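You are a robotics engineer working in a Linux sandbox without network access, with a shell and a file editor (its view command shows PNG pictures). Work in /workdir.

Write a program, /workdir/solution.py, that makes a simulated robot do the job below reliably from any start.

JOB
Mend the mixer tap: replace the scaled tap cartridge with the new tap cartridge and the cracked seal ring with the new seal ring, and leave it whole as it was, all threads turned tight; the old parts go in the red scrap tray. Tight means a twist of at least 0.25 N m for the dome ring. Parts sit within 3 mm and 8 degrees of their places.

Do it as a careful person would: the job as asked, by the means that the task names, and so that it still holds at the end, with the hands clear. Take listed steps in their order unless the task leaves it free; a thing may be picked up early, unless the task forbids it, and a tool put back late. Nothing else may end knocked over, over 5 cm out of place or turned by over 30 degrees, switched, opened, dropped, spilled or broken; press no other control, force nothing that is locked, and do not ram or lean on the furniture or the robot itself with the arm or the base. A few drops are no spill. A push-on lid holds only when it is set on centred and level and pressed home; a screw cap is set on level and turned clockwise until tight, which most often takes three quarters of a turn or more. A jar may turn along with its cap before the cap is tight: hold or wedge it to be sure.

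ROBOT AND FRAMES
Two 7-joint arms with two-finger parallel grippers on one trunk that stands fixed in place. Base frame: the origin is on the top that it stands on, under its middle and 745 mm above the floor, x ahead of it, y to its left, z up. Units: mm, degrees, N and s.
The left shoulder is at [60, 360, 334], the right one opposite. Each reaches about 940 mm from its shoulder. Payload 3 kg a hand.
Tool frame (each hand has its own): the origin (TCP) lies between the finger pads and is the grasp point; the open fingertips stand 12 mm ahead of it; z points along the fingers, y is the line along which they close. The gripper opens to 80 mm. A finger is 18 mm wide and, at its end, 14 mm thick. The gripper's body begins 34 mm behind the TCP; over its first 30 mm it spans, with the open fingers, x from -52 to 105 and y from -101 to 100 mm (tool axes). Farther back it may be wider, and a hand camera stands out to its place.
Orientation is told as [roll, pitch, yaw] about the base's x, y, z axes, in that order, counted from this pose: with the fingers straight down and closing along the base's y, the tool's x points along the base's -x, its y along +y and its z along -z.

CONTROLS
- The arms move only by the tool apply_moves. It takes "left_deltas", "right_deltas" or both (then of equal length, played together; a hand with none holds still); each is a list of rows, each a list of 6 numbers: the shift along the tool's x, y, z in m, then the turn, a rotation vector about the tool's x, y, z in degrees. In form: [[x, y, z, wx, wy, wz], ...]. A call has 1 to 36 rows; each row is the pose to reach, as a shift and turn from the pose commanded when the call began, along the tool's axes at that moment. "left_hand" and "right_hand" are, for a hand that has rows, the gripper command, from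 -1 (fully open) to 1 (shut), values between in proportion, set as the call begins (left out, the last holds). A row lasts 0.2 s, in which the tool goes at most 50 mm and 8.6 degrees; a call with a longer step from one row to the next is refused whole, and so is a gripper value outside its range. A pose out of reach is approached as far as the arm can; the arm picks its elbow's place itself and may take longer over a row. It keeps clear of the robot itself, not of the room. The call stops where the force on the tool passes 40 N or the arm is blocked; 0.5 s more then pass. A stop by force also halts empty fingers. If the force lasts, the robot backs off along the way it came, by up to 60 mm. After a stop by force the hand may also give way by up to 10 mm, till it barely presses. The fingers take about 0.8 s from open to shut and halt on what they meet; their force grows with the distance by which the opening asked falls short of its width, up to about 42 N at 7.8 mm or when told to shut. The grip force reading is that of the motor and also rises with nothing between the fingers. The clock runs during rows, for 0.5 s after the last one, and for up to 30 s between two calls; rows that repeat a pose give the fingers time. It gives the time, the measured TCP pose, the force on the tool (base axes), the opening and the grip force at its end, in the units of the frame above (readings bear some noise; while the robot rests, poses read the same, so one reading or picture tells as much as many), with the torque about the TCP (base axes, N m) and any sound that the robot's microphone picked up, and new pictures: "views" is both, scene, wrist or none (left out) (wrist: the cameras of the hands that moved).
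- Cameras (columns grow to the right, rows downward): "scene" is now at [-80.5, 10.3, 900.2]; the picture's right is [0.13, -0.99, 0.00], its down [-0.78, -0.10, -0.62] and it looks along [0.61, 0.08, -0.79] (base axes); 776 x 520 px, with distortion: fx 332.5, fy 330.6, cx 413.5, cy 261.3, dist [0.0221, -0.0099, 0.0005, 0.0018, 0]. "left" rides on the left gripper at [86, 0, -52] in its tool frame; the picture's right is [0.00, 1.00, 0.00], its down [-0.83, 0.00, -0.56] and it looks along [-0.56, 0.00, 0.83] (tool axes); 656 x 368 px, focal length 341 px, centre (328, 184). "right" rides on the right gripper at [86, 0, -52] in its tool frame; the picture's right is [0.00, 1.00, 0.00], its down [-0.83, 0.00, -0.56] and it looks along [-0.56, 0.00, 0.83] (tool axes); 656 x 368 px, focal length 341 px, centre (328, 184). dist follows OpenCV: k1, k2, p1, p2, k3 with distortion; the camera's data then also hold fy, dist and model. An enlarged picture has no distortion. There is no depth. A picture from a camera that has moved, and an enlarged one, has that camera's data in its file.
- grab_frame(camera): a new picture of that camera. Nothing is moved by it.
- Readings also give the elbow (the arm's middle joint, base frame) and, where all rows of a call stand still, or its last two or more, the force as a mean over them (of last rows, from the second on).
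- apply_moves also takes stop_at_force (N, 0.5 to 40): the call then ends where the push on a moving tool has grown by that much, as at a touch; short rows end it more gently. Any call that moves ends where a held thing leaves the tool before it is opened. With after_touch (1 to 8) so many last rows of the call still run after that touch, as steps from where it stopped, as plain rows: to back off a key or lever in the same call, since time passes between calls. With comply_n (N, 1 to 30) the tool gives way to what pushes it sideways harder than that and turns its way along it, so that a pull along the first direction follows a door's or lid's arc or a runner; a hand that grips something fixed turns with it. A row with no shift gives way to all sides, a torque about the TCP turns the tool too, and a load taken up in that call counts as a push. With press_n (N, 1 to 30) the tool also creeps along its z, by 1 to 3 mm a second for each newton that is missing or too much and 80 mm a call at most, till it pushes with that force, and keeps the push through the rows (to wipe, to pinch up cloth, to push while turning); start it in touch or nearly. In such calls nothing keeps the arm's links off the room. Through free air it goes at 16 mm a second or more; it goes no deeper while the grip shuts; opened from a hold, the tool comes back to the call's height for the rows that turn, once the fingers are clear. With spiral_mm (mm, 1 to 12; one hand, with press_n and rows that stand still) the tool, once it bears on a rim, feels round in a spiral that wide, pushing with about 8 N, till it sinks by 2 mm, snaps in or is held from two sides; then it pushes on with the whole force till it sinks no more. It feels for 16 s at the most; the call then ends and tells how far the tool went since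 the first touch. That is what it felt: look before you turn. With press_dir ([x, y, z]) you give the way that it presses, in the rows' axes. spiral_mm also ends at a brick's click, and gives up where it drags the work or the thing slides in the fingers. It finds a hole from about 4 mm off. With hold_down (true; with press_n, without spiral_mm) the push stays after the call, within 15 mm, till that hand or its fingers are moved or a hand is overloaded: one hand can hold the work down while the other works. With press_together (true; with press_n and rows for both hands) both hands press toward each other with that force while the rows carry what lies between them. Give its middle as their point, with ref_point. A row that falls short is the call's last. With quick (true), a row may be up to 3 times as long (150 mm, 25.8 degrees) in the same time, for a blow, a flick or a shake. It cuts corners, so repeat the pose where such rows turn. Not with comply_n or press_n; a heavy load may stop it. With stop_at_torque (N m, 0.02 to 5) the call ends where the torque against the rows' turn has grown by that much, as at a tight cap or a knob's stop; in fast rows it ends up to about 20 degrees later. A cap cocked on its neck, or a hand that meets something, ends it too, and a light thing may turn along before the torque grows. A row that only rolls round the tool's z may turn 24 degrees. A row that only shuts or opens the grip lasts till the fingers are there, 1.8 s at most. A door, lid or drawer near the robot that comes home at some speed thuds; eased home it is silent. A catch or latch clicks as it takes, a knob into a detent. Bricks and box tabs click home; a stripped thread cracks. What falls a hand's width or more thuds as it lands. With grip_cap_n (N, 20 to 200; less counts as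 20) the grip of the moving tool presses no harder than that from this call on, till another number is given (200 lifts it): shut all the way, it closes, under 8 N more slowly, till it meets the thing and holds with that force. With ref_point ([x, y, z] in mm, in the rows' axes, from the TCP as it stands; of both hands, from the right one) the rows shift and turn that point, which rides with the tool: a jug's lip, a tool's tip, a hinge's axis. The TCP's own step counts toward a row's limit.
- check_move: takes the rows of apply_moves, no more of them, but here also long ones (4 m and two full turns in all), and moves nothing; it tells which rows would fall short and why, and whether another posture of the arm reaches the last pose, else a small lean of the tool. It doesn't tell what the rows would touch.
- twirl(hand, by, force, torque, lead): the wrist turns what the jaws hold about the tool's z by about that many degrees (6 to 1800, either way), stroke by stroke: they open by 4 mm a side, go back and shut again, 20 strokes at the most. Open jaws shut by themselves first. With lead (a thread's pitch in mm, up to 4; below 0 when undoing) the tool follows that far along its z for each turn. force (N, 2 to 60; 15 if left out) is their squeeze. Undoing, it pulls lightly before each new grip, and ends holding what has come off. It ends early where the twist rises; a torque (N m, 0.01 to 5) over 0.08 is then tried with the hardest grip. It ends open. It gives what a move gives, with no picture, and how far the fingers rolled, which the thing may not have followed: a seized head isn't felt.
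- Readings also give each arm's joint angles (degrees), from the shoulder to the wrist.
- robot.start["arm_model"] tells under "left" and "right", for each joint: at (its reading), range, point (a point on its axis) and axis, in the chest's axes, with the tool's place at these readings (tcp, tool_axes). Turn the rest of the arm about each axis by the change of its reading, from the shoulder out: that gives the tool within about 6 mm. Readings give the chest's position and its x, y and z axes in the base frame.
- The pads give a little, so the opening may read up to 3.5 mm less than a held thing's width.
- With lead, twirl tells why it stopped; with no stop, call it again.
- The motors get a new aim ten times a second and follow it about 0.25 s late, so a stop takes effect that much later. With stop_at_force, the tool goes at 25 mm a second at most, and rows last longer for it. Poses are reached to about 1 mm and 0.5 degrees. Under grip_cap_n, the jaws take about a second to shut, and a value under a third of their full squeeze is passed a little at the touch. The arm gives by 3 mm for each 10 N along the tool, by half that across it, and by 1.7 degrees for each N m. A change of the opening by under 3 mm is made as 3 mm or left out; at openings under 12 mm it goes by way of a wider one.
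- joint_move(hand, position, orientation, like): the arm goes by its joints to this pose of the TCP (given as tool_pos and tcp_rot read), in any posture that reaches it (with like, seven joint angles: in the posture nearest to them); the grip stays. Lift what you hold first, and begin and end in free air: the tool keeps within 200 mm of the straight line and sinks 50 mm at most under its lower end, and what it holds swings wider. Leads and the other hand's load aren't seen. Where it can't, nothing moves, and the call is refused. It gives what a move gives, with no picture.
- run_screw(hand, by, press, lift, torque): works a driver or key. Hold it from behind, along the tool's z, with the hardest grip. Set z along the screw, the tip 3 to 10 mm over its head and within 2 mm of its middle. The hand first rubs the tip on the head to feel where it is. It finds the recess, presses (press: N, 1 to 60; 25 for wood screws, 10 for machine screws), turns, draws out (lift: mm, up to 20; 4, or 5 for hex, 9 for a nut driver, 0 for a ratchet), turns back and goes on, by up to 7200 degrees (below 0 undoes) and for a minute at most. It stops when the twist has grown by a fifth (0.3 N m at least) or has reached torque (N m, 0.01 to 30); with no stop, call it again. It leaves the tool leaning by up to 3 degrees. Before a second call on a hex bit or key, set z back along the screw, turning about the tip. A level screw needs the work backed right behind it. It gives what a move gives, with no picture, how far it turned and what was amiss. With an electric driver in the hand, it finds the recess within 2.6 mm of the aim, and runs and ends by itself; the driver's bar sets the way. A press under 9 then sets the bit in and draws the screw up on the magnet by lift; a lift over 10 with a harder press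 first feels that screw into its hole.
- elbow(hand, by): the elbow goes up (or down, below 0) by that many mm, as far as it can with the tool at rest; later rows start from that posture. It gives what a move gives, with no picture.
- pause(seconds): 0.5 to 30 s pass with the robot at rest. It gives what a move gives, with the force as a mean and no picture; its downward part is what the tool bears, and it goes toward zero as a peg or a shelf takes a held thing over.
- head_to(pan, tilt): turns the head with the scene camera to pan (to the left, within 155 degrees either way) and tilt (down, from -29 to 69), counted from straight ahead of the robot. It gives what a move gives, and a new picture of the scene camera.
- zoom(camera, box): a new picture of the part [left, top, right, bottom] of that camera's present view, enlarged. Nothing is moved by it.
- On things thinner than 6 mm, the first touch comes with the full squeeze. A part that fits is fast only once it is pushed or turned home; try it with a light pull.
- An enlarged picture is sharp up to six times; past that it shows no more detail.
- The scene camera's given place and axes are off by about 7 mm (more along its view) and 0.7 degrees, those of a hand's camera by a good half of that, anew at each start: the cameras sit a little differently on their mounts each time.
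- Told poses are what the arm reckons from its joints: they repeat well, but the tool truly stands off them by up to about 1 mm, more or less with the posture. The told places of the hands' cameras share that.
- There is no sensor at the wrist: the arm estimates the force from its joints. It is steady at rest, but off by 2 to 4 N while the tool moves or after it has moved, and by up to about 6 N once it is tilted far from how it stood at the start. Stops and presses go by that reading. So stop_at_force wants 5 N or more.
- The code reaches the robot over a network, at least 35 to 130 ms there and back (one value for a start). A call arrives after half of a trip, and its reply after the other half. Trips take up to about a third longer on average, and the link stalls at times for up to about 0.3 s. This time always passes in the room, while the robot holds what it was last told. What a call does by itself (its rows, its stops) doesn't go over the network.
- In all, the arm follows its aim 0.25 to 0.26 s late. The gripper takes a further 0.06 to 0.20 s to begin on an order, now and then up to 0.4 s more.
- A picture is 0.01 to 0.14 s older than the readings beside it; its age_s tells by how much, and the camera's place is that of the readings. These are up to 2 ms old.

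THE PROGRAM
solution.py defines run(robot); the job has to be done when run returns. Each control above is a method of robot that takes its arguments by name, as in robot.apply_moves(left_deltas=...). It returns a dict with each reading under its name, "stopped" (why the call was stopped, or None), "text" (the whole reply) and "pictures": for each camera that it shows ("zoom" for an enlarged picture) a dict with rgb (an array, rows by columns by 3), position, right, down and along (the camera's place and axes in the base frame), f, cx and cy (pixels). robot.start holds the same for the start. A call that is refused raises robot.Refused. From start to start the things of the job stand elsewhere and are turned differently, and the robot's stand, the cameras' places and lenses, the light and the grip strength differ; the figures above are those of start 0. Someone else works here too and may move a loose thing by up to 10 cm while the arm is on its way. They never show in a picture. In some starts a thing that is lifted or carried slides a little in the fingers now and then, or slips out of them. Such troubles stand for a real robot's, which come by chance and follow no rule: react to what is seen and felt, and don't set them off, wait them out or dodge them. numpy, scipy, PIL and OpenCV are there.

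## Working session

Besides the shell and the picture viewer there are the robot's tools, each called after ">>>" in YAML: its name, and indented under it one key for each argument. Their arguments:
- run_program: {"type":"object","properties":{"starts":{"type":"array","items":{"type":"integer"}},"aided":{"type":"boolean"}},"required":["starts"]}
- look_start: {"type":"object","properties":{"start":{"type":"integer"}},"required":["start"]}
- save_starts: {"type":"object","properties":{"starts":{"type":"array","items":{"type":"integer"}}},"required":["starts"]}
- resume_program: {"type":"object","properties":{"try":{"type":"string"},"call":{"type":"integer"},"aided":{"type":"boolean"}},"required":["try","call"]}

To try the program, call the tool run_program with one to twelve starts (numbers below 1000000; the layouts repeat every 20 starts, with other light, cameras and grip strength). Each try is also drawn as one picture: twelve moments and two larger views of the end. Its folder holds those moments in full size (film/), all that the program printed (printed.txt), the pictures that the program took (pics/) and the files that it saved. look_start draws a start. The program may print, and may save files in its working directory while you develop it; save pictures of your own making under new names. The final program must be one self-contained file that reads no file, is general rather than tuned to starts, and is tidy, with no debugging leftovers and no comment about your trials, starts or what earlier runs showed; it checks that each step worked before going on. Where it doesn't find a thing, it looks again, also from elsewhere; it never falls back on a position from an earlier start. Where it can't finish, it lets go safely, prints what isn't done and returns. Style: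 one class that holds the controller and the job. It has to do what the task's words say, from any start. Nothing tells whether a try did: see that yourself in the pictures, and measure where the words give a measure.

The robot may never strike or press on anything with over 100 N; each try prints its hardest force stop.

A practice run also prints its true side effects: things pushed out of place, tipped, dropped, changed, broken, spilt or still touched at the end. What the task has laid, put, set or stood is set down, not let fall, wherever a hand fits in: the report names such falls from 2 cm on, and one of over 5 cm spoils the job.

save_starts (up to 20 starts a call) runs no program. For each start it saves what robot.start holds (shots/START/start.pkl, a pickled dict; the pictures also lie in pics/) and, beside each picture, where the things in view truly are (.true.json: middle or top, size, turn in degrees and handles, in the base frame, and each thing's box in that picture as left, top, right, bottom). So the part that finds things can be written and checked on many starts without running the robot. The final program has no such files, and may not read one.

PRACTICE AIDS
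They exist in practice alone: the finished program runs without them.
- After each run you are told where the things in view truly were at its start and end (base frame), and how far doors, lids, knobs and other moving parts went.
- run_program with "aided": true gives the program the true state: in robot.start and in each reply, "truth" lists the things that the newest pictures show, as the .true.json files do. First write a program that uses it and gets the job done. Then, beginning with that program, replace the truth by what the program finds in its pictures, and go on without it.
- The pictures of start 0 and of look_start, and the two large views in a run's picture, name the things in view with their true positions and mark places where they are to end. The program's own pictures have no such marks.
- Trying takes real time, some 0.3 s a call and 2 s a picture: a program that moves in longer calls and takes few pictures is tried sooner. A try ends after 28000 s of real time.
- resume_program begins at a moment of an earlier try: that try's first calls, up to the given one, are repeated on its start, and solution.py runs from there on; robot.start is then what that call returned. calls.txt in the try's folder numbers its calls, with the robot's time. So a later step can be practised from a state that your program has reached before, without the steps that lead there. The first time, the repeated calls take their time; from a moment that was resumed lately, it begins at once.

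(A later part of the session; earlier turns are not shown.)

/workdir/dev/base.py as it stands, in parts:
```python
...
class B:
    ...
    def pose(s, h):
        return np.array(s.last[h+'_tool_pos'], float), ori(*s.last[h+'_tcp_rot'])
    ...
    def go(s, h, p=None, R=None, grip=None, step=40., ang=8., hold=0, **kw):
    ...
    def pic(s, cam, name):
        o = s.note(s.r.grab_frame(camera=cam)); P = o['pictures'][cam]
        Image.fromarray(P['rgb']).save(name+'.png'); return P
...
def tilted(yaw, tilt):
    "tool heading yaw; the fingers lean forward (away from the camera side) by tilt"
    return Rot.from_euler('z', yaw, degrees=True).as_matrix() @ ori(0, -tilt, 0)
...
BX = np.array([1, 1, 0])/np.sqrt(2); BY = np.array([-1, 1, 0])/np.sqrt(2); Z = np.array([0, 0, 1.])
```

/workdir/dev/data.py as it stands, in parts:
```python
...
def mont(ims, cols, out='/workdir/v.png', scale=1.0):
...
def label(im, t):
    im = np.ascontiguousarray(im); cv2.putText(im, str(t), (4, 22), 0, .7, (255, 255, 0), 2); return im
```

```bash
cd /workdir; for r in 012 013 014 015 016 017 018 019 020; do echo "== $r"; head -c 1300 runs/${r}_start2/printed.txt | cut -c1-200; done; cat dev/base.py | head -70
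```

```text
== 012
== cmd 36.6 t 110.4 p [432.6, 20.3, 108.2] r [0.0, 0.0, 135.1] F [-0.1, 0.1, 1.9] T [0.06, 0.22, 0.18] w 37.0 g 0.0 
 t 112.2 p [432.3, 19.4, 135.8] r [0.1, 0.0, 135.1] F [0.9, 0.2, -1.5] T [0.08, 0.13, 0.15] w 37.0 g 0.0 
 t 114.1 p [432.2, 19.7, 151.5] r [0.1, 0.0, 135.0] F [0.8, 1.3, -0.7] T [-0.03, 0.13, 0.06] w 37.0 g 0.0 
   TRUE cracked seal ring {'centre': [432.0, 21.0, 99.0], 'yaw': 45.0, 'tilt': 0}
back t 117.2 p [432.7, 19.7, 110.9] r [0.1, 0.0, 135.1] F [-0.5, 0.0, -1.2] T [0.01, -0.01, 0.0] w 37.0 g 0.2 
== cmd 36.2 t 121.1 p [432.6, 20.1, 109.1] r [-0.1, -0.1, 135.1] F [1.3, -0.9, 2.0] T [0.24, 0.12, 0.13] w 35.7 g 44.7 
 t 122.9 p [432.2, 20.1, 136.1] r [0.0, -0.1, 135.1] F [0.8, 1.0, -0.6] T [-0.1, 0.02, 0.1] w 35.7 g 45.2 
 t 124.8 p [432.3, 19.6, 151.3] r [0.0, 0.0, 135.1] F [2.0, -0.1, -4.2] T [0.03, 0.17, 0.12] w 36.2 g 0.0 
   TRUE cracked seal ring {'centre': [431.0, 20.0, 112.0], 'yaw': 46.0, 'tilt': 15}
squeezed t 126.5 p [432.3, 19.6, 152.3] r [0.0, 0.0, 135.1] F [1.2, -0.3, -4.2] T [0.02, 0.12, 0.11] w 30.1 g 0.1 
   TRUE cracked seal ring {'centre': [431.0, 20.0, 110.0], 'yaw': 46.0, 'tilt': 15}
eased t 128.2 p [432.3, 19.6, 152.3] r [0.0, 0.0, 135.1] F [1.2, -0.2, -4.1] T [0.02, 0.12, 0.1] w 35.0 g 0.0 
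back t 131.0 p [432.4, 19.5, 114.0] r [0.1, 0.0, 
== 013
old cart t 111.0 p [432.1, 20.0, 126.9] yaw 135.1 F [-2.4, 2.1, -1.6] w 35.5 g 47.9 
   STOP 112.4 stopped in row 5 (right hand): the held thing left the tool; the commanded pose is now the
== 014
old cart t 110.8 p [432.4, 19.5, 126.3] yaw 135.0 F [-0.3, 0.5, -1.4] w 8.3 g 48.7 
Traceback (most recent call last):
  File "solution.py", line 78, in run
    go(P + 168*Z, R, step=20, ang=12); go(P + 79.5*Z, step=15); go(grip=46, hold=2); go(P + 54*Z, step=10); b.pic(h, 'o0')
    ~~^^^^^^^^^^^^^^^^^^^^^^^^^^^^^^^
  File "solution.py", line 74, in go
    o = b.go(h, *a, **k)
  File "solution.py", line 36, in go
    o = s.note(s.r.apply_moves(**a, **kw))
               ~~~~~~~~~~~~~~~^^^^^^^^^^^
Refused: row 1 steps farther than a row can; nothing moved
== 015
old cart t 110.8 p [432.4, 19.5, 126.3] yaw 135.0 F [-0.3, 0.5, -1.4] w 8.3 g 48.7 
ring t 122.3 p [579.7, 66.3, 53.7] yaw -135.3 F [1.2, 0.0, 2.3] w 35.7 g 48.6 
   STOP 123.9 stopped in row 6 (right hand): the held thing left the tool; the commanded pose is now the
 t 123.9 p [580.0, 66.3, 99.1] yaw -135.2 F [-0.5, -0.4, -2.2] w 19.2 g 13.1 
   TRUE cracked seal ring {'centre': [579.0, 64.0, 92.0], 'yaw': 135.0, 'tilt': 0}
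   TRUE scaled tap cartridge {'centre': [580.0, 65.0, 50.0], 'yaw': 135.0, 'tilt': 0}
   TRUE scaled tap cartridge {'centre': [580.0, 65.0, 50.0], 'yaw': 135.0, 'tilt': 0}
   TRUE cracked seal ring {'centre': [629.0, 113.0, 19.0], 'yaw': -45.0, 'tilt': 0}
   TRUE scrap tray {'centre': [603.0, 90.0, 25.0], 'yaw': 45.0, 'tilt': 0}
grip t 144.0 p [508.4, 146.7, 74.6] yaw 109.2 F [-0.2, -0.4, 0.1] w 8.3 g 49.5 
 t 149.7 p [431.8, 20.7, 164.0] yaw 135.0 F [1.7, -1.5, -1.9] w 8.3 g 49.2 
   TRUE tap cartridge {'centre': [431.0, 21.0, 135.0], 'yaw': 45.0, 'tilt': 0}
in t 154.4 p [432.1, 20.4, 127.2] yaw 135.0 F [1.9, -4.2, 0.6] w 8.3 g 49.4 
   TRUE tap cartridge {'centre': [432.0, 20.0, 98.0], 'yaw': 45.0, 'tilt': 0}
   TRUE tap cartridge {'centre': [432.0, 20.0, 98.0], 'yaw': 45.0, 'tilt': 0}
   TRUE tap body {'centre': [450.0, 2.0, 54.0], 'yaw': 45.0, 'tilt': 0}
== 016
== z 31 cmd 35.2 163.6 z 30.9 w 35.5 g 1.4
    164.7 z 30.9 w 35.5 g 1.9
    165.8 z 30.9 w 35.5 g 1.7
  up 167.2 z 42.7 w 35.4 g 0.4
   TRUE seal ring {'centre': [541.0, 201.0, 33.0], 'yaw': 45.0, 'tilt': 0}
== z 31 cmd 33 172.3 z 31.2 w 34.2 g 14.3
    173.5 z 31.2 w 34.2 g 14.2
    174.6 z 31.2 w 34.2 g 14.2
   STOP 175.8 stopped in row 4 (right hand): the held thing left the tool; the commanded pose is now the
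  up 175.8 z 41.3 w 31.8 g 1.7
   TRUE seal ring {'centre': [542.0, 201.0, 32.0], 'yaw': 46.0, 'tilt': 4}
== z 27 cmd 34 180.6 z 26.9 w 34.7 g 4.9
    181.8 z 26.9 w 34.7 g 4.8
    182.9 z 26.9 w 34.7 g 5.3
   STOP 183.9 stopped in row 4 (right hand): the held thing left the tool; the commanded pose is now the
  up 183.9 z 35.7 w 33.9 g 1.0
   TRUE seal ring {'centre': [542.0, 200.0, 29.0], 'yaw': 45.0, 'tilt': 2}
== z 31 cmd 31 189.4 z 31.4 w 32.0 g 5.8
    190.6 z 31.3 w 32.0 g 5.9
    191.7 z 31.3 w 32.0 g 5.8
   STOP 192.9 stopped in row 4 (right hand): the held thing left the tool; the commanded pose is now the
  up 192.9 z 41.7 w 22.7 g 7.5
   TRUE seal ring {'centre': [539.0, 200.0, 26.0], 'yaw': 60.0, 'tilt': 1}
== z 27 cmd 35.8 197.8 z 26.7 w 36.2 g 1.6
    199.0 z 26.8 w 36.2 g 1.5
    200.1 z 26.5 w 35.5 g 0.0
  up 201.5 z 38.8 w 35.8 g 1.4
   TRUE seal ring 
== 017
grip 163.9 z 30.0 w 35.8 g 2.6
up 165.3 z 44.7 w 35.4 g 0.8
   TRUE seal ring {'centre': [541.0, 201.0, 151.0], 'yaw': 48.0, 'tilt': 3}
   TRUE seal ring {'centre': [432.0, 20.0, 151.0], 'yaw': 3.0, 'tilt': 2}
   TRUE tap cartridge {'centre': [432.0, 20.0, 98.0], 'yaw': 45.0, 'tilt': 0}
 t 173.0 p [431.3, 20.7, 127.8] yaw 135.1 F [2.3, -0.3, 0.9] w 37.0 g 7.7 
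   TRUE seal ring {'centre': [432.0, 20.0, 120.0], 'yaw': 3.0, 'tilt': 2}
 t 174.9 p [430.9, 20.9, 119.1] yaw 135.0 F [1.7, -0.1, 0.1] w 37.1 g 15.2 
   TRUE seal ring {'centre': [431.0, 20.0, 111.0], 'yaw': 4.0, 'tilt': 14}
   STOP 176.9 stopped in row 5 (right hand): the force on the tool changed by as much as was asked; the 
seal on t 176.9 p [431.3, 21.1, 117.3] yaw 135.1 F [0.6, -0.5, -1.8] w 37.1 g 14.7 
   TRUE seal ring {'centre': [432.0, 20.0, 109.0], 'yaw': 4.0, 'tilt': 14}
   TRUE seal ring {'centre': [432.0, 20.0, 109.0], 'yaw': 4.0, 'tilt': 13}
   TRUE tap cartridge {'centre': [433.0, 19.0, 98.0], 'yaw': 44.0, 'tilt': 0}
dome t 186.8 p [407.0, -118.9, 24.2] yaw 45.0 F [0.6, -1.0, 3.0] w 49.0 g 48.6 
   TRUE dome ring {'centre': [432.0, 18.0, 165.0], 'yaw': -139.0, 'tilt': 1}
   STOP 200.8 stopped in row 15 (right hand): the force on the tool changed by as much as was asked; the
down t 200.8 p [431.1, 21.8, 102.
== 018
begin 200.6 p [431.2, 22.0, 102.6] yaw -135.0 F [-2.4, 2.9, 8.4] Tz 0.22 w 48.6  [431.0, 21.0, 103.0] -136.0 45.0 45.0
cw a 202.7 p [431.1, 20.6, 102.1] yaw 105.1 F [-0.7, 3.4, 1.1] Tz -0.01 w 48.6  [431.0, 21.0, 102.0] 104.0 45.0 45.0
cw b 205.7 p [430.1, 21.5, 101.7] yaw -14.8 F [-4.7, 2.7, 3.9] Tz 0.16 w 48.6  [432.0, 21.0, 102.0] -16.0 45.0 45.0
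regrip 212.4 p [431.0, 21.4, 100.9] yaw -135.1 F [0.7, 2.9, -0.8] Tz -0.05 w 49.1  [432.0, 21.0, 102.0] -16.0 45.0 45.0
   STOP stopped in row 6 (right hand): the torque grew by the amount asked; the commanded pose is now the me
cw a 215.8 p [431.0, 20.9, 100.4] yaw 117.0 F [0.1, 0.4, 1.1] Tz 0.08 w 49.1  [432.0, 21.0, 101.0] -124.0 45.0 45.0
rest 216.9 p [431.0, 20.9, 100.5] yaw 117.0 F [0.3, 0.0, 0.7] Tz 0.06 w 49.1  [432.0, 21.0, 101.0] -124.0 45.0 45.0
more 217.9 p [431.0, 20.9, 100.4] yaw 115.1 F [-0.8, 0.3, -0.4] Tz 0.07 w 49.1  [432.0, 21.0, 101.0] -126.0 45.0 45.0
rest 219.1 p [431.0, 20.9, 100.4] yaw 115.1 F [-0.7, 0.3, -0.4] Tz 0.09 w 49.1  [432.0, 21.0, 101.0] -126.0 45.0 45.0
more 220.1 p [431.0, 20.9, 100.4] yaw 113.0 F [0.9, 0.4, 0.0] Tz 0.14 w 49.1  [432.0, 21.0, 101.0] -128.0 45.0 45.0
rest 221.2 p [431.0, 20.9, 100.4] yaw 113.0 F [1.0, 0.5, -0.1] Tz 0.13 w 49.1  [432.0, 21.0, 101.0] -128.0 45.0 45.0
more 222.3 p [430.
== 019
begin 200.6 p [431.5, 22.1, 102.5] yaw -135.0 F [-2.4, 2.9, 8.4] Tz 0.22 w 48.6  103.0 -136.0 45.0 45.0
cw a 204.4 p [430.1, 21.5, 101.5] yaw -15.0 F [-6.8, 1.5, 9.8] Tz 0.08 w 48.6  102.0 -16.0 45.0 45.0
regrip 211.1 p [430.5, 21.4, 100.9] yaw -135.3 F [-0.4, 3.2, -1.0] Tz 0.11 w 49.3  102.0 -16.0 45.0 45.0
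cw a 214.9 p [431.3, 21.2, 99.7] yaw -16.0 F [-1.9, 2.5, 0.1] Tz 0.1 w 49.3  101.0 103.0 45.0 45.0
regrip 221.5 p [430.7, 20.9, 100.0] yaw -135.4 F [1.9, -0.6, 0.3] Tz 0.18 w 49.3  101.0 103.0 45.0 45.0
cw a 225.3 p [431.4, 21.0, 98.8] yaw -15.8 F [-2.3, -1.1, 1.3] Tz 0.09 w 49.3  100.0 -137.0 45.0 45.0
regrip 231.6 p [431.1, 21.2, 98.6] yaw -135.7 F [-0.8, 3.3, -0.5] Tz 0.15 w 48.6  100.0 -137.0 45.0 45.0
cw a 235.4 p [430.9, 21.0, 97.6] yaw -16.0 F [-2.6, 2.4, -0.7] Tz 0.15 w 48.6  99.0 -17.0 45.0 45.0
regrip 242.2 p [430.8, 21.1, 97.7] yaw -135.4 F [0.4, 4.4, -0.4] Tz 0.26 w 49.0  99.0 -17.0 45.0 45.0
   STOP stopped in row 12 (right hand): the torque grew by the amount asked; the commanded pose is now the m
cw a 245.3 p [431.0, 21.0, 97.4] yaw 60.6 F [2.0, 5.5, -2.7] Tz 0.0 w 49.3  98.0 -160.0 45.0 45.0
more 246.5 p [430.9, 21.1, 97.4] yaw 59.6 F [1.4, 1.2, -2.0] Tz 0.96 w 49.1  98.0 -160.0 45.0 45.0
more 247.7 p [430.9, 21.0, 97.5] yaw 56.5 F [1.5, -0.7, -2.1] Tz 0.8 w 4
== 020
   STOP 266.7 stopped in row 8 (right hand): the force on the tool passed its limit at 40 N (the reading
grip 268.7 p [351.8, -60.1, 24.4] yaw 45.1 F [1.2, 0.8, -0.9] w 44.6  [329.0, -83.0, 28.0] -45.0 0
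over 274.4 p [432.0, 20.6, 164.1] yaw 134.8 F [0.0, -0.8, -0.4] w 44.5  [455.0, -3.0, 168.0] 44.0 0
near 275.9 p [432.2, 20.6, 147.4] yaw 135.2 F [2.1, -1.1, -1.4] w 44.5  [456.0, -3.0, 151.0] 45.0 0
   STOP 278.1 stopped in row 6 (right hand): the force on the tool changed by as much as was asked; the 
touch 278.1 p [431.7, 20.3, 141.7] yaw 135.2 F [1.3, -0.8, 0.1] w 44.5  [455.0, -3.0, 145.0] 45.0 0
push 279.5 p [431.7, 20.3, 141.7] yaw 135.2 F [0.2, -2.2, 4.7] w 44.5  [455.0, -3.0, 145.0] 45.0 0
push 281.0 p [431.6, 20.3, 141.6] yaw 135.2 F [-0.6, -3.1, 6.8] w 44.5  [455.0, -3.0, 145.0] 45.0 0
push 282.4 p [431.7, 20.4, 136.0] yaw 135.2 F [-0.1, 0.4, -1.4] w 44.5  [455.0, -3.0, 139.0] 45.0 0
push 283.9 p [431.6, 20.4, 133.8] yaw 135.2 F [2.8, 0.6, -2.1] w 44.5  [455.0, -3.0, 137.0] 45.0 0
push 285.3 p [431.4, 20.3, 132.0] yaw 135.2 F [1.8, 1.6, -1.2] w 44.5  [455.0, -3.0, 135.0] 45.0 0
push 286.7 p [431.3, 20.7, 130.0] yaw 135.2 F [2.7, 0.9, -0.4] w 44.5  [455.0, -3.0, 133.0] 45.0 0
push 288.2 p [431.5, 20.4, 128.8] yaw 135.2 F [-0.2, 2.7, 1.7] w 44.3  [455.0, -3.0, 132.0] 45.
import numpy as np, cv2
from scipy.spatial.transform import Rotation as Rot
from PIL import Image
R0 = np.diag([-1.0, 1.0, -1.0])
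def ori(roll, pitch, yaw):
    return Rot.from_euler('xyz', [roll, pitch, yaw], degrees=True).as_matrix() @ R0
def rpy(R):
    return Rot.from_matrix(R @ R0).as_euler('xyz', degrees=True)
CAM_P = np.array([86., 0, -52]); CAM_A = np.array([-0.5605, 0, 0.8282])
class B:
    def __init__(s, robot):
        s.r = robot; s.last = robot.start; s.T = {}
        if "left_tool_pos" not in s.last: s.last = {**s.last, **robot.pause(seconds=0.5)}
        s.cmd = {h: (np.array(s.last[h+'_tool_pos'], float), ori(*s.last[h+'_tcp_rot'])) for h in ('left', 'right')}
        s.note(robot.start)
    def note(s, o):
        s.last = {**s.last, 'heard': None, **o}
        tr = o.get('truth')
        if tr:
            for t in (tr['things'] if isinstance(tr, dict) else tr): s.T[t['name']] = t
        return o
    def pose(s, h):
        return np.array(s.last[h+'_tool_pos'], float), ori(*s.last[h+'_tcp_rot'])
    def show(s, h, tag=''):
        o = s.last
        print(tag, 't', o['clock'], 'p', o[h+'_tool_pos'], 'yaw', o[h+'_tcp_rot'][2], 'F', o[h+'_wrist_force'], 'w', o[h+'_grip_width'], 'g', o[h+'_grip_force'], o.get('heard') or '')
    def go(s, h, p=None, R=None, grip=None, step=40., ang=8., hold=0, **kw):
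        p0, Ra = s.cmd[h]
        p = p0 if p is None else np.array(p, float); R = Ra if R is None else R
        d = Ra.T @ (p - p0); w = Rot.from_matrix(Ra.T @ R).as_rotvec(degrees=True)
        n = int(max(1, np.ceil(np.linalg.norm(d)/step), np.ceil(np.linalg.norm(w)/ang)))
        rows = [list(np.r_[d*k/n/1000, w*k/n]) for k in range(1, n+1)]
        rows += [rows[-1]]*hold
        a = {h+'_deltas': [[float(v) for v in r] for r in rows]}
        if grip is not None: a[h+'_hand'] = float(1 - grip/40.)
        o = s.note(s.r.apply_moves(**a, **kw))
        if o['stopped']: print('   STOP', o['clock'], o['stopped'][:90])
        if o['stopped'] or any(k in kw for k in ('press_n', 'comply_n')): s.cmd[h] = s.pose(h)
        else: s.cmd[h] = (p, R)
        return o
    def sync(s, h): s.cmd[h] = s.pose(h)
    def look_at(s, h, target, dist, R):
        p = np.array(target, float) - R @ (CAM_P + CAM_A*dist)
        return s.go(h, p, R)
    def pic(s, cam, name):
        o = s.note(s.r.grab_frame(camera=cam)); P = o['pictures'][cam]
        Image.fromarray(P['rgb']).save(name+'.png'); return P
    def zoom(s, cam, box, name):
        o = s.note(s.r.zoom(camera=cam, box=[int(b) for b in box])); P = o['pictures']['zoom']
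        Image.fromarray(P['rgb']).save(name+'.png'); return P
    def zoom_at(s, h, X, half, name):
        p, R = s.pose(h); c = p + R @ CAM_P; a = R @ CAM_A; r = R[:, 1]; d = np.cross(a, r)
        v = np.array(X, float) - c; z = v @ a; u = 328 + 341*(v@r)/z; w = 184 + 341*(v@d)/z; k = 341*half/z
        return s.zoom(h, [max(0,u-k), max(0,w-k), min(656,u+k), min(368,w+k)], name)
def tilted(yaw, tilt):
    "tool heading yaw; the fingers lean forward (away from the camera side) by tilt"
    return Rot.from_euler('z', yaw, degrees=True).as_matrix() @ ori(0, -tilt, 0)
def settle(b, h, p, R, tol=0.25, n=3):
    for k in range(n):
        q, Q = b.pose(h)
        e = np.array(p) - q; w = Rot.from_matrix(R @ Q.T)
        if np.linalg.norm(e) < tol and np.degrees(w.magnitude()) < 0.2: break
        c, C = b.cmd[h]
        b.go(h, c + e, w.as_matrix() @ C, hold=1)
        print('   settle', np.round(e, 2), '->', np.round(np.array(p) - b.pose(h)[0], 2))
def tr(b, *names):
    for n in names: print('   TRUE', n, {k: b.T.get(n, {}).get(k) for k in ('centre', 'yaw', 'tilt')})
BX = np.array([1, 1, 0])/np.sqrt(2); BY = np.array([-1, 1, 0])/np.sqrt(2); Z = np.array([0, 0, 1.])
```

```bash
cd /workdir; ls runs/00[2-8]_start0/pics | head -60; ls pics | head
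```

```text
runs/002_start0/pics:
000_left.json
000_left.png
000_right.json
000_right.png
000_scene.json
000_scene.png
005_right.json
005_right.png
006_zoom.json
006_zoom.png
007_zoom.json
007_zoom.png
008_zoom.json
008_zoom.png
009_zoom.json
009_zoom.png
010_zoom.json
010_zoom.png
011_zoom.json
011_zoom.png
015_right.json
015_right.png

runs/003_start0/pics:
000_left.json
000_left.png
000_right.json
000_right.png
000_scene.json
000_scene.png
005_right.json
005_right.png
006_zoom.json
006_zoom.png
007_zoom.json
007_zoom.png
011_right.json
011_right.png
012_zoom.json
012_zoom.png
016_right.json
016_right.png
017_zoom.json
017_zoom.png
020_right.json
020_right.png
021_zoom.json
021_zoom.png

runs/004_start0/pics:
000_left.json
000_left.png
000_right.json
000_right.png
000_scene.json
000_scene.png
008_right.json
008_right.png
014_right.json
```

```bash
cd /workdir; cat > dev/e12.py <<'EOF'
def run(robot):
    b = B(robot); h = 'right'
    P = np.array([450., 20, 200]); R = tilted(135, 0)
    def err(tag):
        p, Q = b.pose(h); c, C = b.cmd[h]
        print(tag, 'meas-P', np.round(p - P, 1), 'cmd-P', np.round(c - P, 2), 'rot', np.round(Rot.from_matrix(Q @ R.T).as_rotvec(degrees=True), 1), 'F', b.last[h+'_wrist_force'])
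    b.go(h, P + 60*Z, R); b.go(h, P, step=5); err('arrive')
    for k in range(3): b.go(h); err('still')
    for d in (.2, .2, .2, .2, .2, .2, -.2, -.2, -.2, -.2, -.2, -.2):
        b.go(h, b.cmd[h][0] + [d, 0, 0]); err(f'x{d}')
    for d in (.5, .5, -.5, -.5, -.5, .5):
        b.go(h, b.cmd[h][0] + [0, d, 0]); err(f'y{d}')
    for k in range(3):
        b.go(h, P + 30*Z, step=10); err('up'); b.go(h, P, step=2); err('down2')
    for k in range(2):
        b.go(h, P + 30*Z, step=10); b.go(h, P, step=2, hold=5); err('down hold5')
    for k in range(3):
        b.go(h, P + [20*np.cos(2*k), 20*np.sin(2*k), 0], step=10); b.go(h, P, step=5); err('side')
        for j in range(3):
            b.go(h, b.cmd[h][0] + 0.6*(P - b.pose(h)[0])); err('   corr.6')
    for k in range(10):
        b.go(h, b.cmd[h][0] - 2*Z, step=1); err('sink')
EOF
cat dev/base.py dev/e12.py > solution.py
```

```text
(no output)
```

>>> run_program:
  starts: [2]
  aided: true

```text
start 2: the program ran to its end; ended at 76 s after 58 calls; force stops 0; side effects: none; picture: runs/027_start2/film.png
truly, at the start (base frame, mm): tap cartridge middle [508.0, 147.0, 46.0], turned 19.0 degrees; seal ring middle [541.0, 202.0, 23.0], turned 45.0 degrees; dome ring middle [431.0, 21.0, 98.0], turned 45.0 degrees; tap lever middle [454.0, -2.0, 131.0], turned 45.0 degrees; red scrap tray top [603.0, 90.0, 16.0], turned 45.0 degrees; tap body middle [450.0, 2.0, 54.0], turned 45.0 degrees; mixer tap board middle [442.0, 11.0, 11.0], turned 45.0 degrees; scrap tray middle [603.0, 90.0, 25.0], turned 45.0 degrees; blue pyjama top middle [350.0, 582.0, 39.0], its own corners (two of the hem, then the upper outer ends) [[538.0, 566.0, 2.0], [334.0, 769.0, 2.0], [316.0, 647.0, 47.0], [410.0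, 546.0, 47.0]], the middle of its top edge [420.0, 654.0, 47.0], 43% lying open
truly, at the end (base frame, mm): tap cartridge middle [508.0, 147.0, 46.0], turned 19.0 degrees; seal ring middle [541.0, 202.0, 23.0], turned 45.0 degrees; dome ring middle [431.0, 21.0, 98.0], turned 45.0 degrees; tap lever middle [454.0, -2.0, 131.0], turned 45.0 degrees; red scrap tray top [603.0, 90.0, 16.0], turned 45.0 degrees; tap body middle [450.0, 2.0, 54.0], turned 45.0 degrees; mixer tap board middle [442.0, 11.0, 11.0], turned 45.0 degrees; scrap tray middle [603.0, 90.0, 25.0], turned 45.0 degrees; mixer tap leaflet middle [248.0, 187.0, 133.0], turned 43.0 degrees; blue pyjama top middle [350.0, 582.0, 39.0], its own corners (two of the hem, then the upper outer ends) [[538.0, 566.0, 2.0], [334.0, 769.0, 2.0], [316.0, 647.0, 47.0], [410.0, 546.0, 47.0]], the middle of its top edge [420.0, 654.0, 47.0], 43% lying open
] F [0.9, -0.8, 0.6]
up meas-P [ 0.1  0.2 29.9] cmd-P [ 0.  0. 30.] rot [-0.1 -0.2 -0.2] F [2.3, -0.1, 0.2]
down2 meas-P [-0.3 -0.2  0. ] cmd-P [0. 0. 0.] rot [-0.1 -0.2 -0.2] F [0.5, 1.0, -0.8]
down hold5 meas-P [-0.4  0.1  0. ] cmd-P [0. 0. 0.] rot [-0.1 -0.2 -0.2] F [-0.8, -1.5, 0.3]
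down hold5 meas-P [-0.5  0.4  0.3] cmd-P [0. 0. 0.] rot [-0.1 -0.2 -0.2] F [0.3, 0.1, -1.0]
side meas-P [-0.4  0.   0.2] cmd-P [0. 0. 0.] rot [-0.  -0.3 -0.2] F [3.4, -2.3, -0.2]
   corr.6 meas-P [-0.1 -0.2  0. ] cmd-P [ 0.24  0.   -0.12] rot [-0.1 -0.2 -0.2] F [3.3, -2.3, -0.2]
   corr.6 meas-P [-0.1 -0.2  0. ] cmd-P [ 0.3   0.12 -0.12] rot [-0.1 -0.2 -0.2] F [3.2, -2.2, -0.2]
   corr.6 meas-P [-0.1 -0.2  0. ] cmd-P [ 0.36  0.24 -0.12] rot [-0.1 -0.2 -0.2] F [3.4, -2.3, -0.2]
side meas-P [-0.1 -0.4 -0.2] cmd-P [0. 0. 0.] rot [-0.  -0.3 -0.2] F [-0.4, 1.7, 0.6]
   corr.6 meas-P [-0.3 -0.2 -0.4] cmd-P [0.06 0.24 0.12] rot [-0.1 -0.2 -0.2] F [-0.4, 1.7, 0.5]
   corr.6 meas-P [-0.3 -0.2 -0.4] cmd-P [0.24 0.36 0.36] rot [-0.1 -0.2 -0.2] F [-0.3, 1.6, 0.6]
   corr.6 meas-P [0.2 0.1 0.2] cmd-P [0.42 0.48 0.6 ] rot [-0.1 -0.2 -0.2] F [0.3, 2.1, 0.1]
side meas-P [-0.8 -0.8  0. ] cmd-P [0. 0. 0.] rot [-0.1 -0.2 -0.2] F [0.9, 0.8, 0.3]
   corr.6 meas-P [-0.2  0.5  0. ] cmd-P [0.48 0.48 0.  ] rot [-0.1 -0.2 -0.2] F [1.3, 0.0, 0.0]
   corr.6 meas-P [-0.1  0.5  0. ] cmd-P [0.6  0.18 0.  ] rot [-0.1 -0.2 -0.2] F [1.2, -0.1, -0.1]
   corr.6 meas-P [ 0.3 -0.4 -0.1] cmd-P [ 0.66 -0.12  0.  ] rot [-0.1 -0.2 -0.2] F [2.1, 0.8, 0.2]
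sink meas-P [ 0.4 -0.4 -2.3] cmd-P [ 0.66 -0.12 -2.  ] rot [-0.1 -0.2 -0.2] F [0.8, 1.7, 0.5]
sink meas-P [ 0.7 -0.6 -4.1] cmd-P [ 0.66 -0.12 -4.  ] rot [-0.1 -0.2 -0.2] F [0.0, 2.0, 1.1]
sink meas-P [ 0.5 -0.4 -6.4] cmd-P [ 0.66 -0.12 -6.  ] rot [-0.1 -0.2 -0.2] F [1.1, 0.9, 0.6]
sink meas-P [ 0.4 -0.4 -8.4] cmd-P [ 0.66 -0.12 -8.  ] rot [-0.1 -0.2 -0.2] F [0.8, 0.2, 0.7]
sink meas-P [  0.6  -0.5 -10.5] cmd-P [  0.66  -0.12 -10.  ] rot [-0.1 -0.2 -0.2] F [1.3, 0.3, 0.7]
sink meas-P [  0.6  -0.1 -12.3] cmd-P [  0.66  -0.12 -12.  ] rot [-0.1 -0.2 -0.2] F [1.9, 0.0, 1.0]
sink meas-P [  0.6  -0.1 -13.9] cmd-P [  0.66  -0.12 -14.  ] rot [-0.1 -0.2 -0.2] F [1.5, 0.8, -0.5]
sink meas-P [  0.5  -0.2 -16.1] cmd-P [  0.66  -0.12 -16.  ] rot [-0.1 -0.2 -0.2] F [1.6, 0.1, 0.5]
sink meas-P [  0.6  -0.3 -18.2] cmd-P [  0.66  -0.12 -18.  ] rot [-0.1 -0.2 -0.2] F [1.7, 0.3, -0.2]
sink meas-P [  0.5  -0.4 -20.9] cmd-P [  0.66  -0.12 -20.  ] rot [-0.1 -0.2 -0.2] F [0.5, -0.7, 0.1]
```

```bash
cd /workdir; head -30 runs/027_start2/printed.txt | cut -c1-110
```

```text
arrive meas-P [-0.1  0.1 -0.2] cmd-P [0. 0. 0.] rot [-0.1 -0.2 -0.2] F [-0.4, 0.0, -2.1]
still meas-P [-0.1  0.   0. ] cmd-P [0. 0. 0.] rot [-0.1 -0.2 -0.2] F [-0.5, -0.3, -2.4]
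still meas-P [-0.1  0.   0. ] cmd-P [0. 0. 0.] rot [-0.1 -0.2 -0.2] F [-0.5, -0.2, -2.5]
still meas-P [-0.1  0.   0. ] cmd-P [0. 0. 0.] rot [-0.1 -0.2 -0.2] F [-0.5, -0.2, -2.6]
x0.2 meas-P [-0.1  0.   0. ] cmd-P [0.2 0.  0. ] rot [-0.1 -0.2 -0.2] F [-0.6, -0.3, -2.5]
x0.2 meas-P [-0.1  0.   0. ] cmd-P [0.4 0.  0. ] rot [-0.1 -0.2 -0.2] F [-0.7, -0.3, -2.4]
x0.2 meas-P [-0.1  0.   0. ] cmd-P [0.6 0.  0. ] rot [-0.1 -0.2 -0.2] F [-0.6, -0.3, -2.6]
x0.2 meas-P [-0.1  0.   0. ] cmd-P [0.8 0.  0. ] rot [-0.1 -0.2 -0.2] F [-0.6, -0.2, -2.4]
x0.2 meas-P [-0.1  0.   0. ] cmd-P [1. 0. 0.] rot [-0.1 -0.2 -0.2] F [-0.5, -0.1, -2.4]
x0.2 meas-P [0.7 0.  0.1] cmd-P [1.2 0.  0. ] rot [-0.1 -0.2 -0.2] F [0.9, 0.6, -1.7]
x-0.2 meas-P [0.6 0.1 0.2] cmd-P [1. 0. 0.] rot [-0.1 -0.2 -0.2] F [1.0, 0.4, -1.7]
x-0.2 meas-P [0.6 0.1 0.2] cmd-P [0.8 0.  0. ] rot [-0.1 -0.2 -0.2] F [1.0, 0.5, -1.7]
x-0.2 meas-P [0.7 0.1 0.2] cmd-P [0.6 0.  0. ] rot [-0.1 -0.2 -0.2] F [1.0, 0.4, -1.6]
x-0.2 meas-P [0.6 0.1 0.2] cmd-P [0.4 0.  0. ] rot [-0.1 -0.2 -0.2] F [1.0, 0.4, -1.7]
x-0.2 meas-P [0.6 0.1 0.2] cmd-P [0.2 0.  0. ] rot [-0.1 -0.2 -0.2] F [1.0, 0.5, -1.7]
x-0.2 meas-P [-0.4 -0.4  0.4] cmd-P [0. 0. 0.] rot [-0.1 -0.2 -0.2] F [1.0, 0.8, -0.3]
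y0.5 meas-P [0.1 0.7 0. ] cmd-P [0.  0.5 0. ] rot [-0.1 -0.2 -0.2] F [0.2, 0.6, -0.1]
y0.5 meas-P [-0.3  1.5 -0.1] cmd-P [0. 1. 0.] rot [-0.1 -0.2 -0.2] F [-0.6, 0.4, -0.6]
y-0.5 meas-P [0.1 0.1 0.1] cmd-P [0.  0.5 0. ] rot [-0.1 -0.2 -0.2] F [-0.4, 1.3, -0.8]
y-0.5 meas-P [0.  0.2 0.2] cmd-P [0. 0. 0.] rot [-0.1 -0.2 -0.2] F [-0.4, 1.3, -0.8]
y-0.5 meas-P [-0.2 -1.   0. ] cmd-P [ 0.  -0.5  0. ] rot [-0.1 -0.2 -0.2] F [-1.6, 1.2, -0.5]
y0.5 meas-P [-0.7 -0.2  0. ] cmd-P [0. 0. 0.] rot [-0.1 -0.2 -0.2] F [-1.9, 1.9, 0.3]
up meas-P [-0.5  0.  30.1] cmd-P [ 0.  0. 30.] rot [-0.1 -0.2 -0.2] F [0.3, 0.7, 0.7]
down2 meas-P [-0.1  0.  -0.4] cmd-P [0. 0. 0.] rot [-0.1 -0.2 -0.2] F [1.4, 0.1, -1.7]
up meas-P [-0.6 -0.2 29.8] cmd-P [ 0.  0. 30.] rot [-0.  -0.3 -0.2] F [-0.1, -0.6, -0.4]
down2 meas-P [ 0.   0.1 -0.2] cmd-P [0. 0. 0.] rot [-0.1 -0.2 -0.2] F [0.9, -0.8, 0.6]
up meas-P [ 0.1  0.2 29.9] cmd-P [ 0.  0. 30.] rot [-0.1 -0.2 -0.2] F [2.3, -0.1, 0.2]
down2 meas-P [-0.3 -0.2  0. ] cmd-P [0. 0. 0.] rot [-0.1 -0.2 -0.2] F [0.5, 1.0, -0.8]
down hold5 meas-P [-0.4  0.1  0. ] cmd-P [0. 0. 0.] rot [-0.1 -0.2 -0.2] F [-0.8, -1.5, 0.3]
down hold5 meas-P [-0.5  0.4  0.3] cmd-P [0. 0. 0.] rot [-0.1 -0.2 -0.2] F [0.3, 0.1, -1.0]
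```

```bash
cd /workdir; awk '/# pick_up lever/,/# put_down/' runs/026_start7/dev.txt | cut -c1-190; awk '/# pick_up old seal ring/,/# put_down/' runs/026_start7/dev.txt | head -16 | cut -c1-190;  grep -B3 -A1 'left the tool' runs/026_start7/dev.txt | cut -c1-230
```

```text
# pick_up lever
  choose [0.0s] [431.4, 20.6, 129.4, 135.1, 0.0, 0.0]
    23 t64.4 r n1 d[0.0, 0.0, 0.0, 0.0, 0.0, 0.0] {'right_hand': -0.4650000000000001} -> [430.7, 20.9, 200.9] [0.1, 0.0, 150.7] F [-1.2, -1.0, -0.1] T 0.06 w 59.0 g 0.1  
    24 t65.5 r n3 d[0.8, -0.2, 25.3, 0.1, -0.0, 15.6]  -> [432.2, 20.5, 174.8] [0.2, 0.0, 135.2] F [0.4, 0.8, 0.7] T 0.15 w 59.0 g 0.1  
    25 picture
    26 t68.0 r n9 d[-0.7, 0.2, 42.4, 0.2, 0.0, -0.3] {'stop_at_force': 12} -> [431.7, 21.0, 132.5] [-0.2, -0.1, 135.2] F [-0.4, 0.3, 1.5] T 0.16 w 59.0 g 0.0  
    27 t68.7 r n1 d[0.0, 0.3, 1.1, -0.2, 0.1, -0.3]  -> [431.6, 21.0, 131.4] [-0.2, -0.1, 135.2] F [-0.2, 0.0, 1.2] T 0.08 w 59.0 g 0.0  
    28 t69.5 r n1 d[0.1, 0.3, 0.0, -0.2, 0.1, -0.3]  -> [430.6, 20.0, 131.5] [0.1, 0.3, 135.7] F [0.3, 0.5, 0.0] T 0.11 w 59.0 g 0.0  
    29 t70.2 r n1 d[0.1, -1.2, 0.1, 0.1, -0.3, 0.2]  -> [431.5, 21.0, 131.4] [-0.2, -0.1, 135.7] F [-0.5, -0.1, -0.4] T 0.1 w 59.0 g 0.0  
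    30 t71.4 r n3 d[0.2, 0.2, 2.0, -0.2, 0.1, 0.2] {'stop_at_force': 12} -> [431.5, 20.9, 130.6] [0.2, -0.4, 135.2] F [-0.7, -0.2, -0.5] T 0.14 w 59.0 g 0.1  
    31 t73.0 r n1 d[0.0, 0.0, 0.0, 0.0, 0.0, 0.0] {'right_hand': 1.0} -> [431.4, 20.9, 129.3] [0.5, -0.2, 135.3] F [-3.5, -1.8, 1.3] T 0.08 w 44.1 g 37.9  
  take [0.1s] lever p [431.5, 20.7, 114.9] yaw 45.5 tilt 0.0 | err [0.7, -0.1, -0.1] true yaw 45.0 tilt 0 like 0.68
    32 t75.2 r n8 d[-0.0, 0.1, -14.0, -0.0, -0.0, -0.0]  -> [432.2, 20.8, 143.9] [0.1, -0.1, 135.3] F [-1.8, -0.5, -1.7] T 0.07 w 44.1 g 37.7 HEARD pop 
    33 t76.0 r n1 d[0.0, 0.0, 0.0, 0.0, 0.0, 0.0]  -> [432.0, 20.8, 143.8] [0.1, -0.1, 135.3] F [-1.3, -0.1, -2.5] T 0.06 w 44.1 g 37.8  
# put_down
# pick_up old seal ring
  choose [0.1s] [575.1, 49.5, 52.7, 105.7, 0.0, 0.0]
    141 t259.2 r n1 d[0.0, 0.0, 0.0, 0.0, 0.0, 0.0] {'right_hand': -0.2749999999999999} -> [575.3, 49.0, 108.9] [0.1, -0.5, 53.3] F [-1.0, 0.0, 0.5] T 0.14 w 51.0 g 0.1  
    142 t261.4 r n8 d[0.0, 0.4, 26.5, -0.1, 0.5, -52.4]  -> [574.7, 49.3, 82.7] [0.2, 0.2, 106.1] F [-1.0, -0.9, 0.8] T 0.09 w 51.0 g 0.0  
    143 picture
    144 t263.2 r n6 d[-0.3, -0.4, 27.0, 0.2, -0.2, 0.4] {'stop_at_force': 12} -> [574.6, 48.9, 55.4] [0.2, 0.3, 105.5] F [-1.4, 0.2, 0.1] T 0.14 w 51.0 g 0.0  
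    145 t264.0 r n1 d[-0.6, -0.5, 0.7, 0.2, -0.3, -0.2]  -> [575.5, 50.2, 54.4] [0.1, -0.2, 105.5] F [-1.6, 0.3, 0.2] T 0.08 w 51.0 g 0.1  
    146 t264.7 r n1 d[0.4, 0.7, -0.3, 0.1, 0.2, -0.2]  -> [574.1, 49.6, 54.4] [-0.3, -0.2, 106.0] F [-0.7, 0.4, 0.8] T 0.08 w 51.0 g 0.0  
    147 t265.5 r n1 d[0.2, -0.8, -0.3, -0.3, 0.2, 0.3]  -> [575.3, 49.4, 55.4] [-0.1, 0.3, 105.5] F [-0.6, -0.2, 0.5] T 0.16 w 51.0 g 0.1  
    148 t266.6 r n3 d[-0.3, 0.3, 2.7, -0.1, -0.3, -0.2] {'stop_at_force': 12} -> [574.8, 50.0, 52.6] [0.3, -0.2, 105.5] F [-0.1, -0.1, 2.2] T 0.07 w 51.0 g 0.0  
    149 t267.6 r n1 d[0.0, 0.0, 0.0, 0.0, 0.0, 0.0] {'right_hand': 0.11499999999999999} -> [574.8, 49.6, 52.6] [0.3, -0.2, 105.5] F [-0.2, -0.5, 2.4] T 0.11 w 36.6 g 6.1  
  take [0.2s] old seal ring p [574.9, 49.6, 46.2] yaw 45.7 tilt 0.0 | err [-0.1, -1.4, -1.8] true yaw 46.0 tilt 0 like 0.50
    150 t269.6 r n7 d[-0.0, 0.1, -14.0, -0.0, -0.0, -0.0]  -> [575.1, 49.7, 66.2] [0.3, -0.2, 105.5] F [-0.5, 1.4, -0.3] T 0.0 w 36.6 g 5.7  
    151 t270.3 r n1 d[0.0, 0.0, 0.0, 0.0, 0.0, 0.0]  -> [575.0, 49.7, 66.1] [0.3, -0.2, 105.5] F [-0.5, 1.4, -0.4] T 0.0 w 36.6 g 6.4  
# put_down
# pick_up old seal ring
  !! choose: there is no room for the hand at the old seal ring
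  !! put_down: there is no room for the hand at the old seal ring
# scrap old seal ring
    152 t295.3 r n8 d[-13.6, -21.4, -104.0, 0.2, 0.3, -38.3]  -> [577.5, 52.1, 118.0] [0.2, -0.3, 110.5] F [-0.5, 1.2, 0.2] T 0.11 w 35.3 g 0.7  STOP stopped in row 3 (right hand): the held thing left the tool; the commanded pose 
  !! scrap: the old seal ring slipped out of the fingers
```

```bash
cd /workdir; cat > dev/e13.py <<'EOF'
def run(robot):
    b = B(robot); h = 'right'
    def st(tag, pic=True):
        if pic: b.pic(h, tag)
        t = b.T.get('cracked seal ring', {}); c = b.T.get('scaled tap cartridge', {})
        o = b.last; print(tag, o['clock'], o[h+'_tool_pos'], 'w', o[h+'_grip_width'], 'g', o[h+'_grip_force'], 'ring', t.get('centre'), t.get('tilt'), 'cart', c.get('centre'), c.get('tilt'), o.get('heard') or '')
    P = b.cmd[h][0].copy()
    b.go(h, grip=0); st('a')
    b.go(h, P + 24*Z, step=2); st('b')
    b.go(h, P + 50*Z, step=2); st('c')
    b.go(h, hold=3); st('d')
    b.go(h, P + 50*Z, step=2); st('e')
    Q = np.array([592.6, 68.3, 0]) + 30*BX
    b.go(h, Q + 103*Z, tilted(135, 0), step=25); st('f')
    b.go(h, Q + 31*Z, step=5, stop_at_force=12); st('g')
    b.go(h, grip=48); st('h')
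    b.go(h, Q + 103*Z, step=25); st('i')
EOF
cat dev/base.py dev/e13.py > solution.py
```

```text
(no output)
```

>>> resume_program:
  try: "026_start7"
  call: 148
  aided: true

```text
start 7: the program ran to its end; ended at 285 s after 18 calls; force stops 0; side effects: none; picture: runs/028_start7/film.png
truly, at the start (base frame, mm): tap cartridge middle [590.0, 318.0, 18.0], turned -42.0 degrees; seal ring middle [541.0, 202.0, 23.0], turned 45.0 degrees; dome ring middle [431.0, 21.0, 98.0], turned 45.0 degrees; tap lever middle [454.0, -2.0, 131.0], turned 45.0 degrees; red scrap tray top [593.0, 69.0, 16.0], turned -134.0 degrees; mixer tap leaflet middle [240.0, 217.0, 133.0], turned 53.0 degrees; tap body middle [450.0, 2.0, 54.0], turned 45.0 degrees; scrap tray middle [593.0, 69.0, 25.0], turned -134.0 degrees; mixer tap board middle [442.0, 11.0, 11.0], turned 45.0 degrees; blue pyjama top middle [350.0, 582.0, 39.0], its own corners (two of the hem, then the upper outer ends) [[538.0, 566.0, 2.0], [334.0, 769.0, 2.0], [316.0, 647.0, 47.0], [410.0, 546.0, 47.0]], the middle of its top edge [420.0, 654.0, 47.0], 43% lying open
truly, at the end (base frame, mm): tap cartridge middle [590.0, 318.0, 18.0], turned -42.0 degrees; seal ring middle [541.0, 201.0, 23.0], turned 45.0 degrees; dome ring middle [470.0, 152.0, 24.0], turned 165.0 degrees; tap lever middle [327.0, -89.0, 28.0], turned -30.0 degrees; scaled tap cartridge middle [575.0, 48.0, 50.0], turned 46.0 degrees; cracked seal ring middle [626.0, 102.0, 19.0], turned -165.0 degrees; red scrap tray top [593.0, 69.0, 16.0], turned -134.0 degrees; scrap tray middle [593.0, 69.0, 25.0], turned -134.0 degrees; tap body middle [450.0, 2.0, 54.0], turned 45.0 degrees; mixer tap board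 middle [442.0, 11.0, 11.0], turned 45.0 degrees; mixer tap leaflet middle [240.0, 217.0, 133.0], turned 53.0 degrees; blue pyjama top middle [350.0, 582.0, 39.0], its own corners (two of the hem, then the upper outer ends) [[538.0, 566.0, 2.0], [334.0, 769.0, 2.0], [316.0, 647.0, 47.0], [410.0, 546.0, 47.0]], the middle of its top edge [420.0, 654.0, 47.0], 43% lying open
a 267.8 [574.9, 49.2, 52.7] w 36.1 g 38.1 ring [575.0, 50.0, 51.0] 0 cart [576.0, 49.0, 50.0] 0 
b 270.9 [575.0, 49.5, 76.2] w 36.1 g 38.0 ring [575.0, 50.0, 75.0] 0 cart [576.0, 49.0, 50.0] 0 
c 274.3 [575.1, 49.7, 102.3] w 17.5 g 38.5 ring [575.0, 51.0, 99.0] 1 cart [576.0, 49.0, 50.0] 0 
d 275.9 [575.0, 49.7, 102.1] w 17.5 g 37.3 ring [575.0, 51.0, 99.0] 1 cart [576.0, 49.0, 50.0] 0 
e 276.8 [575.0, 49.7, 102.1] w 17.5 g 37.9 ring [575.0, 51.0, 99.0] 1 cart [576.0, 49.0, 50.0] 0 
f 278.4 [614.0, 88.9, 102.8] w 17.5 g 37.9 ring [613.0, 90.0, 99.0] 1 cart [576.0, 49.0, 50.0] 0 
   STOP 281.9 stopped in row 14 (right hand): the force on the tool changed by as much as was asked; the
g 281.9 [614.4, 89.2, 49.4] w 17.5 g 37.9 ring [614.0, 90.0, 46.0] 1 cart [576.0, 49.0, 50.0] 0 
h 283.3 [614.3, 89.1, 49.3] w 48.5 g 0.1 ring [626.0, 102.0, 19.0] 180 cart [575.0, 48.0, 50.0] 0 
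i 284.6 [613.9, 89.2, 102.9] w 48.5 g 0.1 ring [626.0, 102.0, 19.0] 180 cart [575.0, 48.0, 50.0] 0
```

```bash
cd /workdir/dev; ls ../runs/028_start7; python3 -c "
from data import *
ims=[label(cv2.imread(f'../runs/028_start7/{n}.png')[...,::-1],n) for n in 'acfi']
mont(ims,2)"
```

```text
a.png
b.png
c.png
calls.txt
d.png
e.png
f.png
film
film.png
g.png
h.png
i.png
pics
printed.txt
solution.py
```

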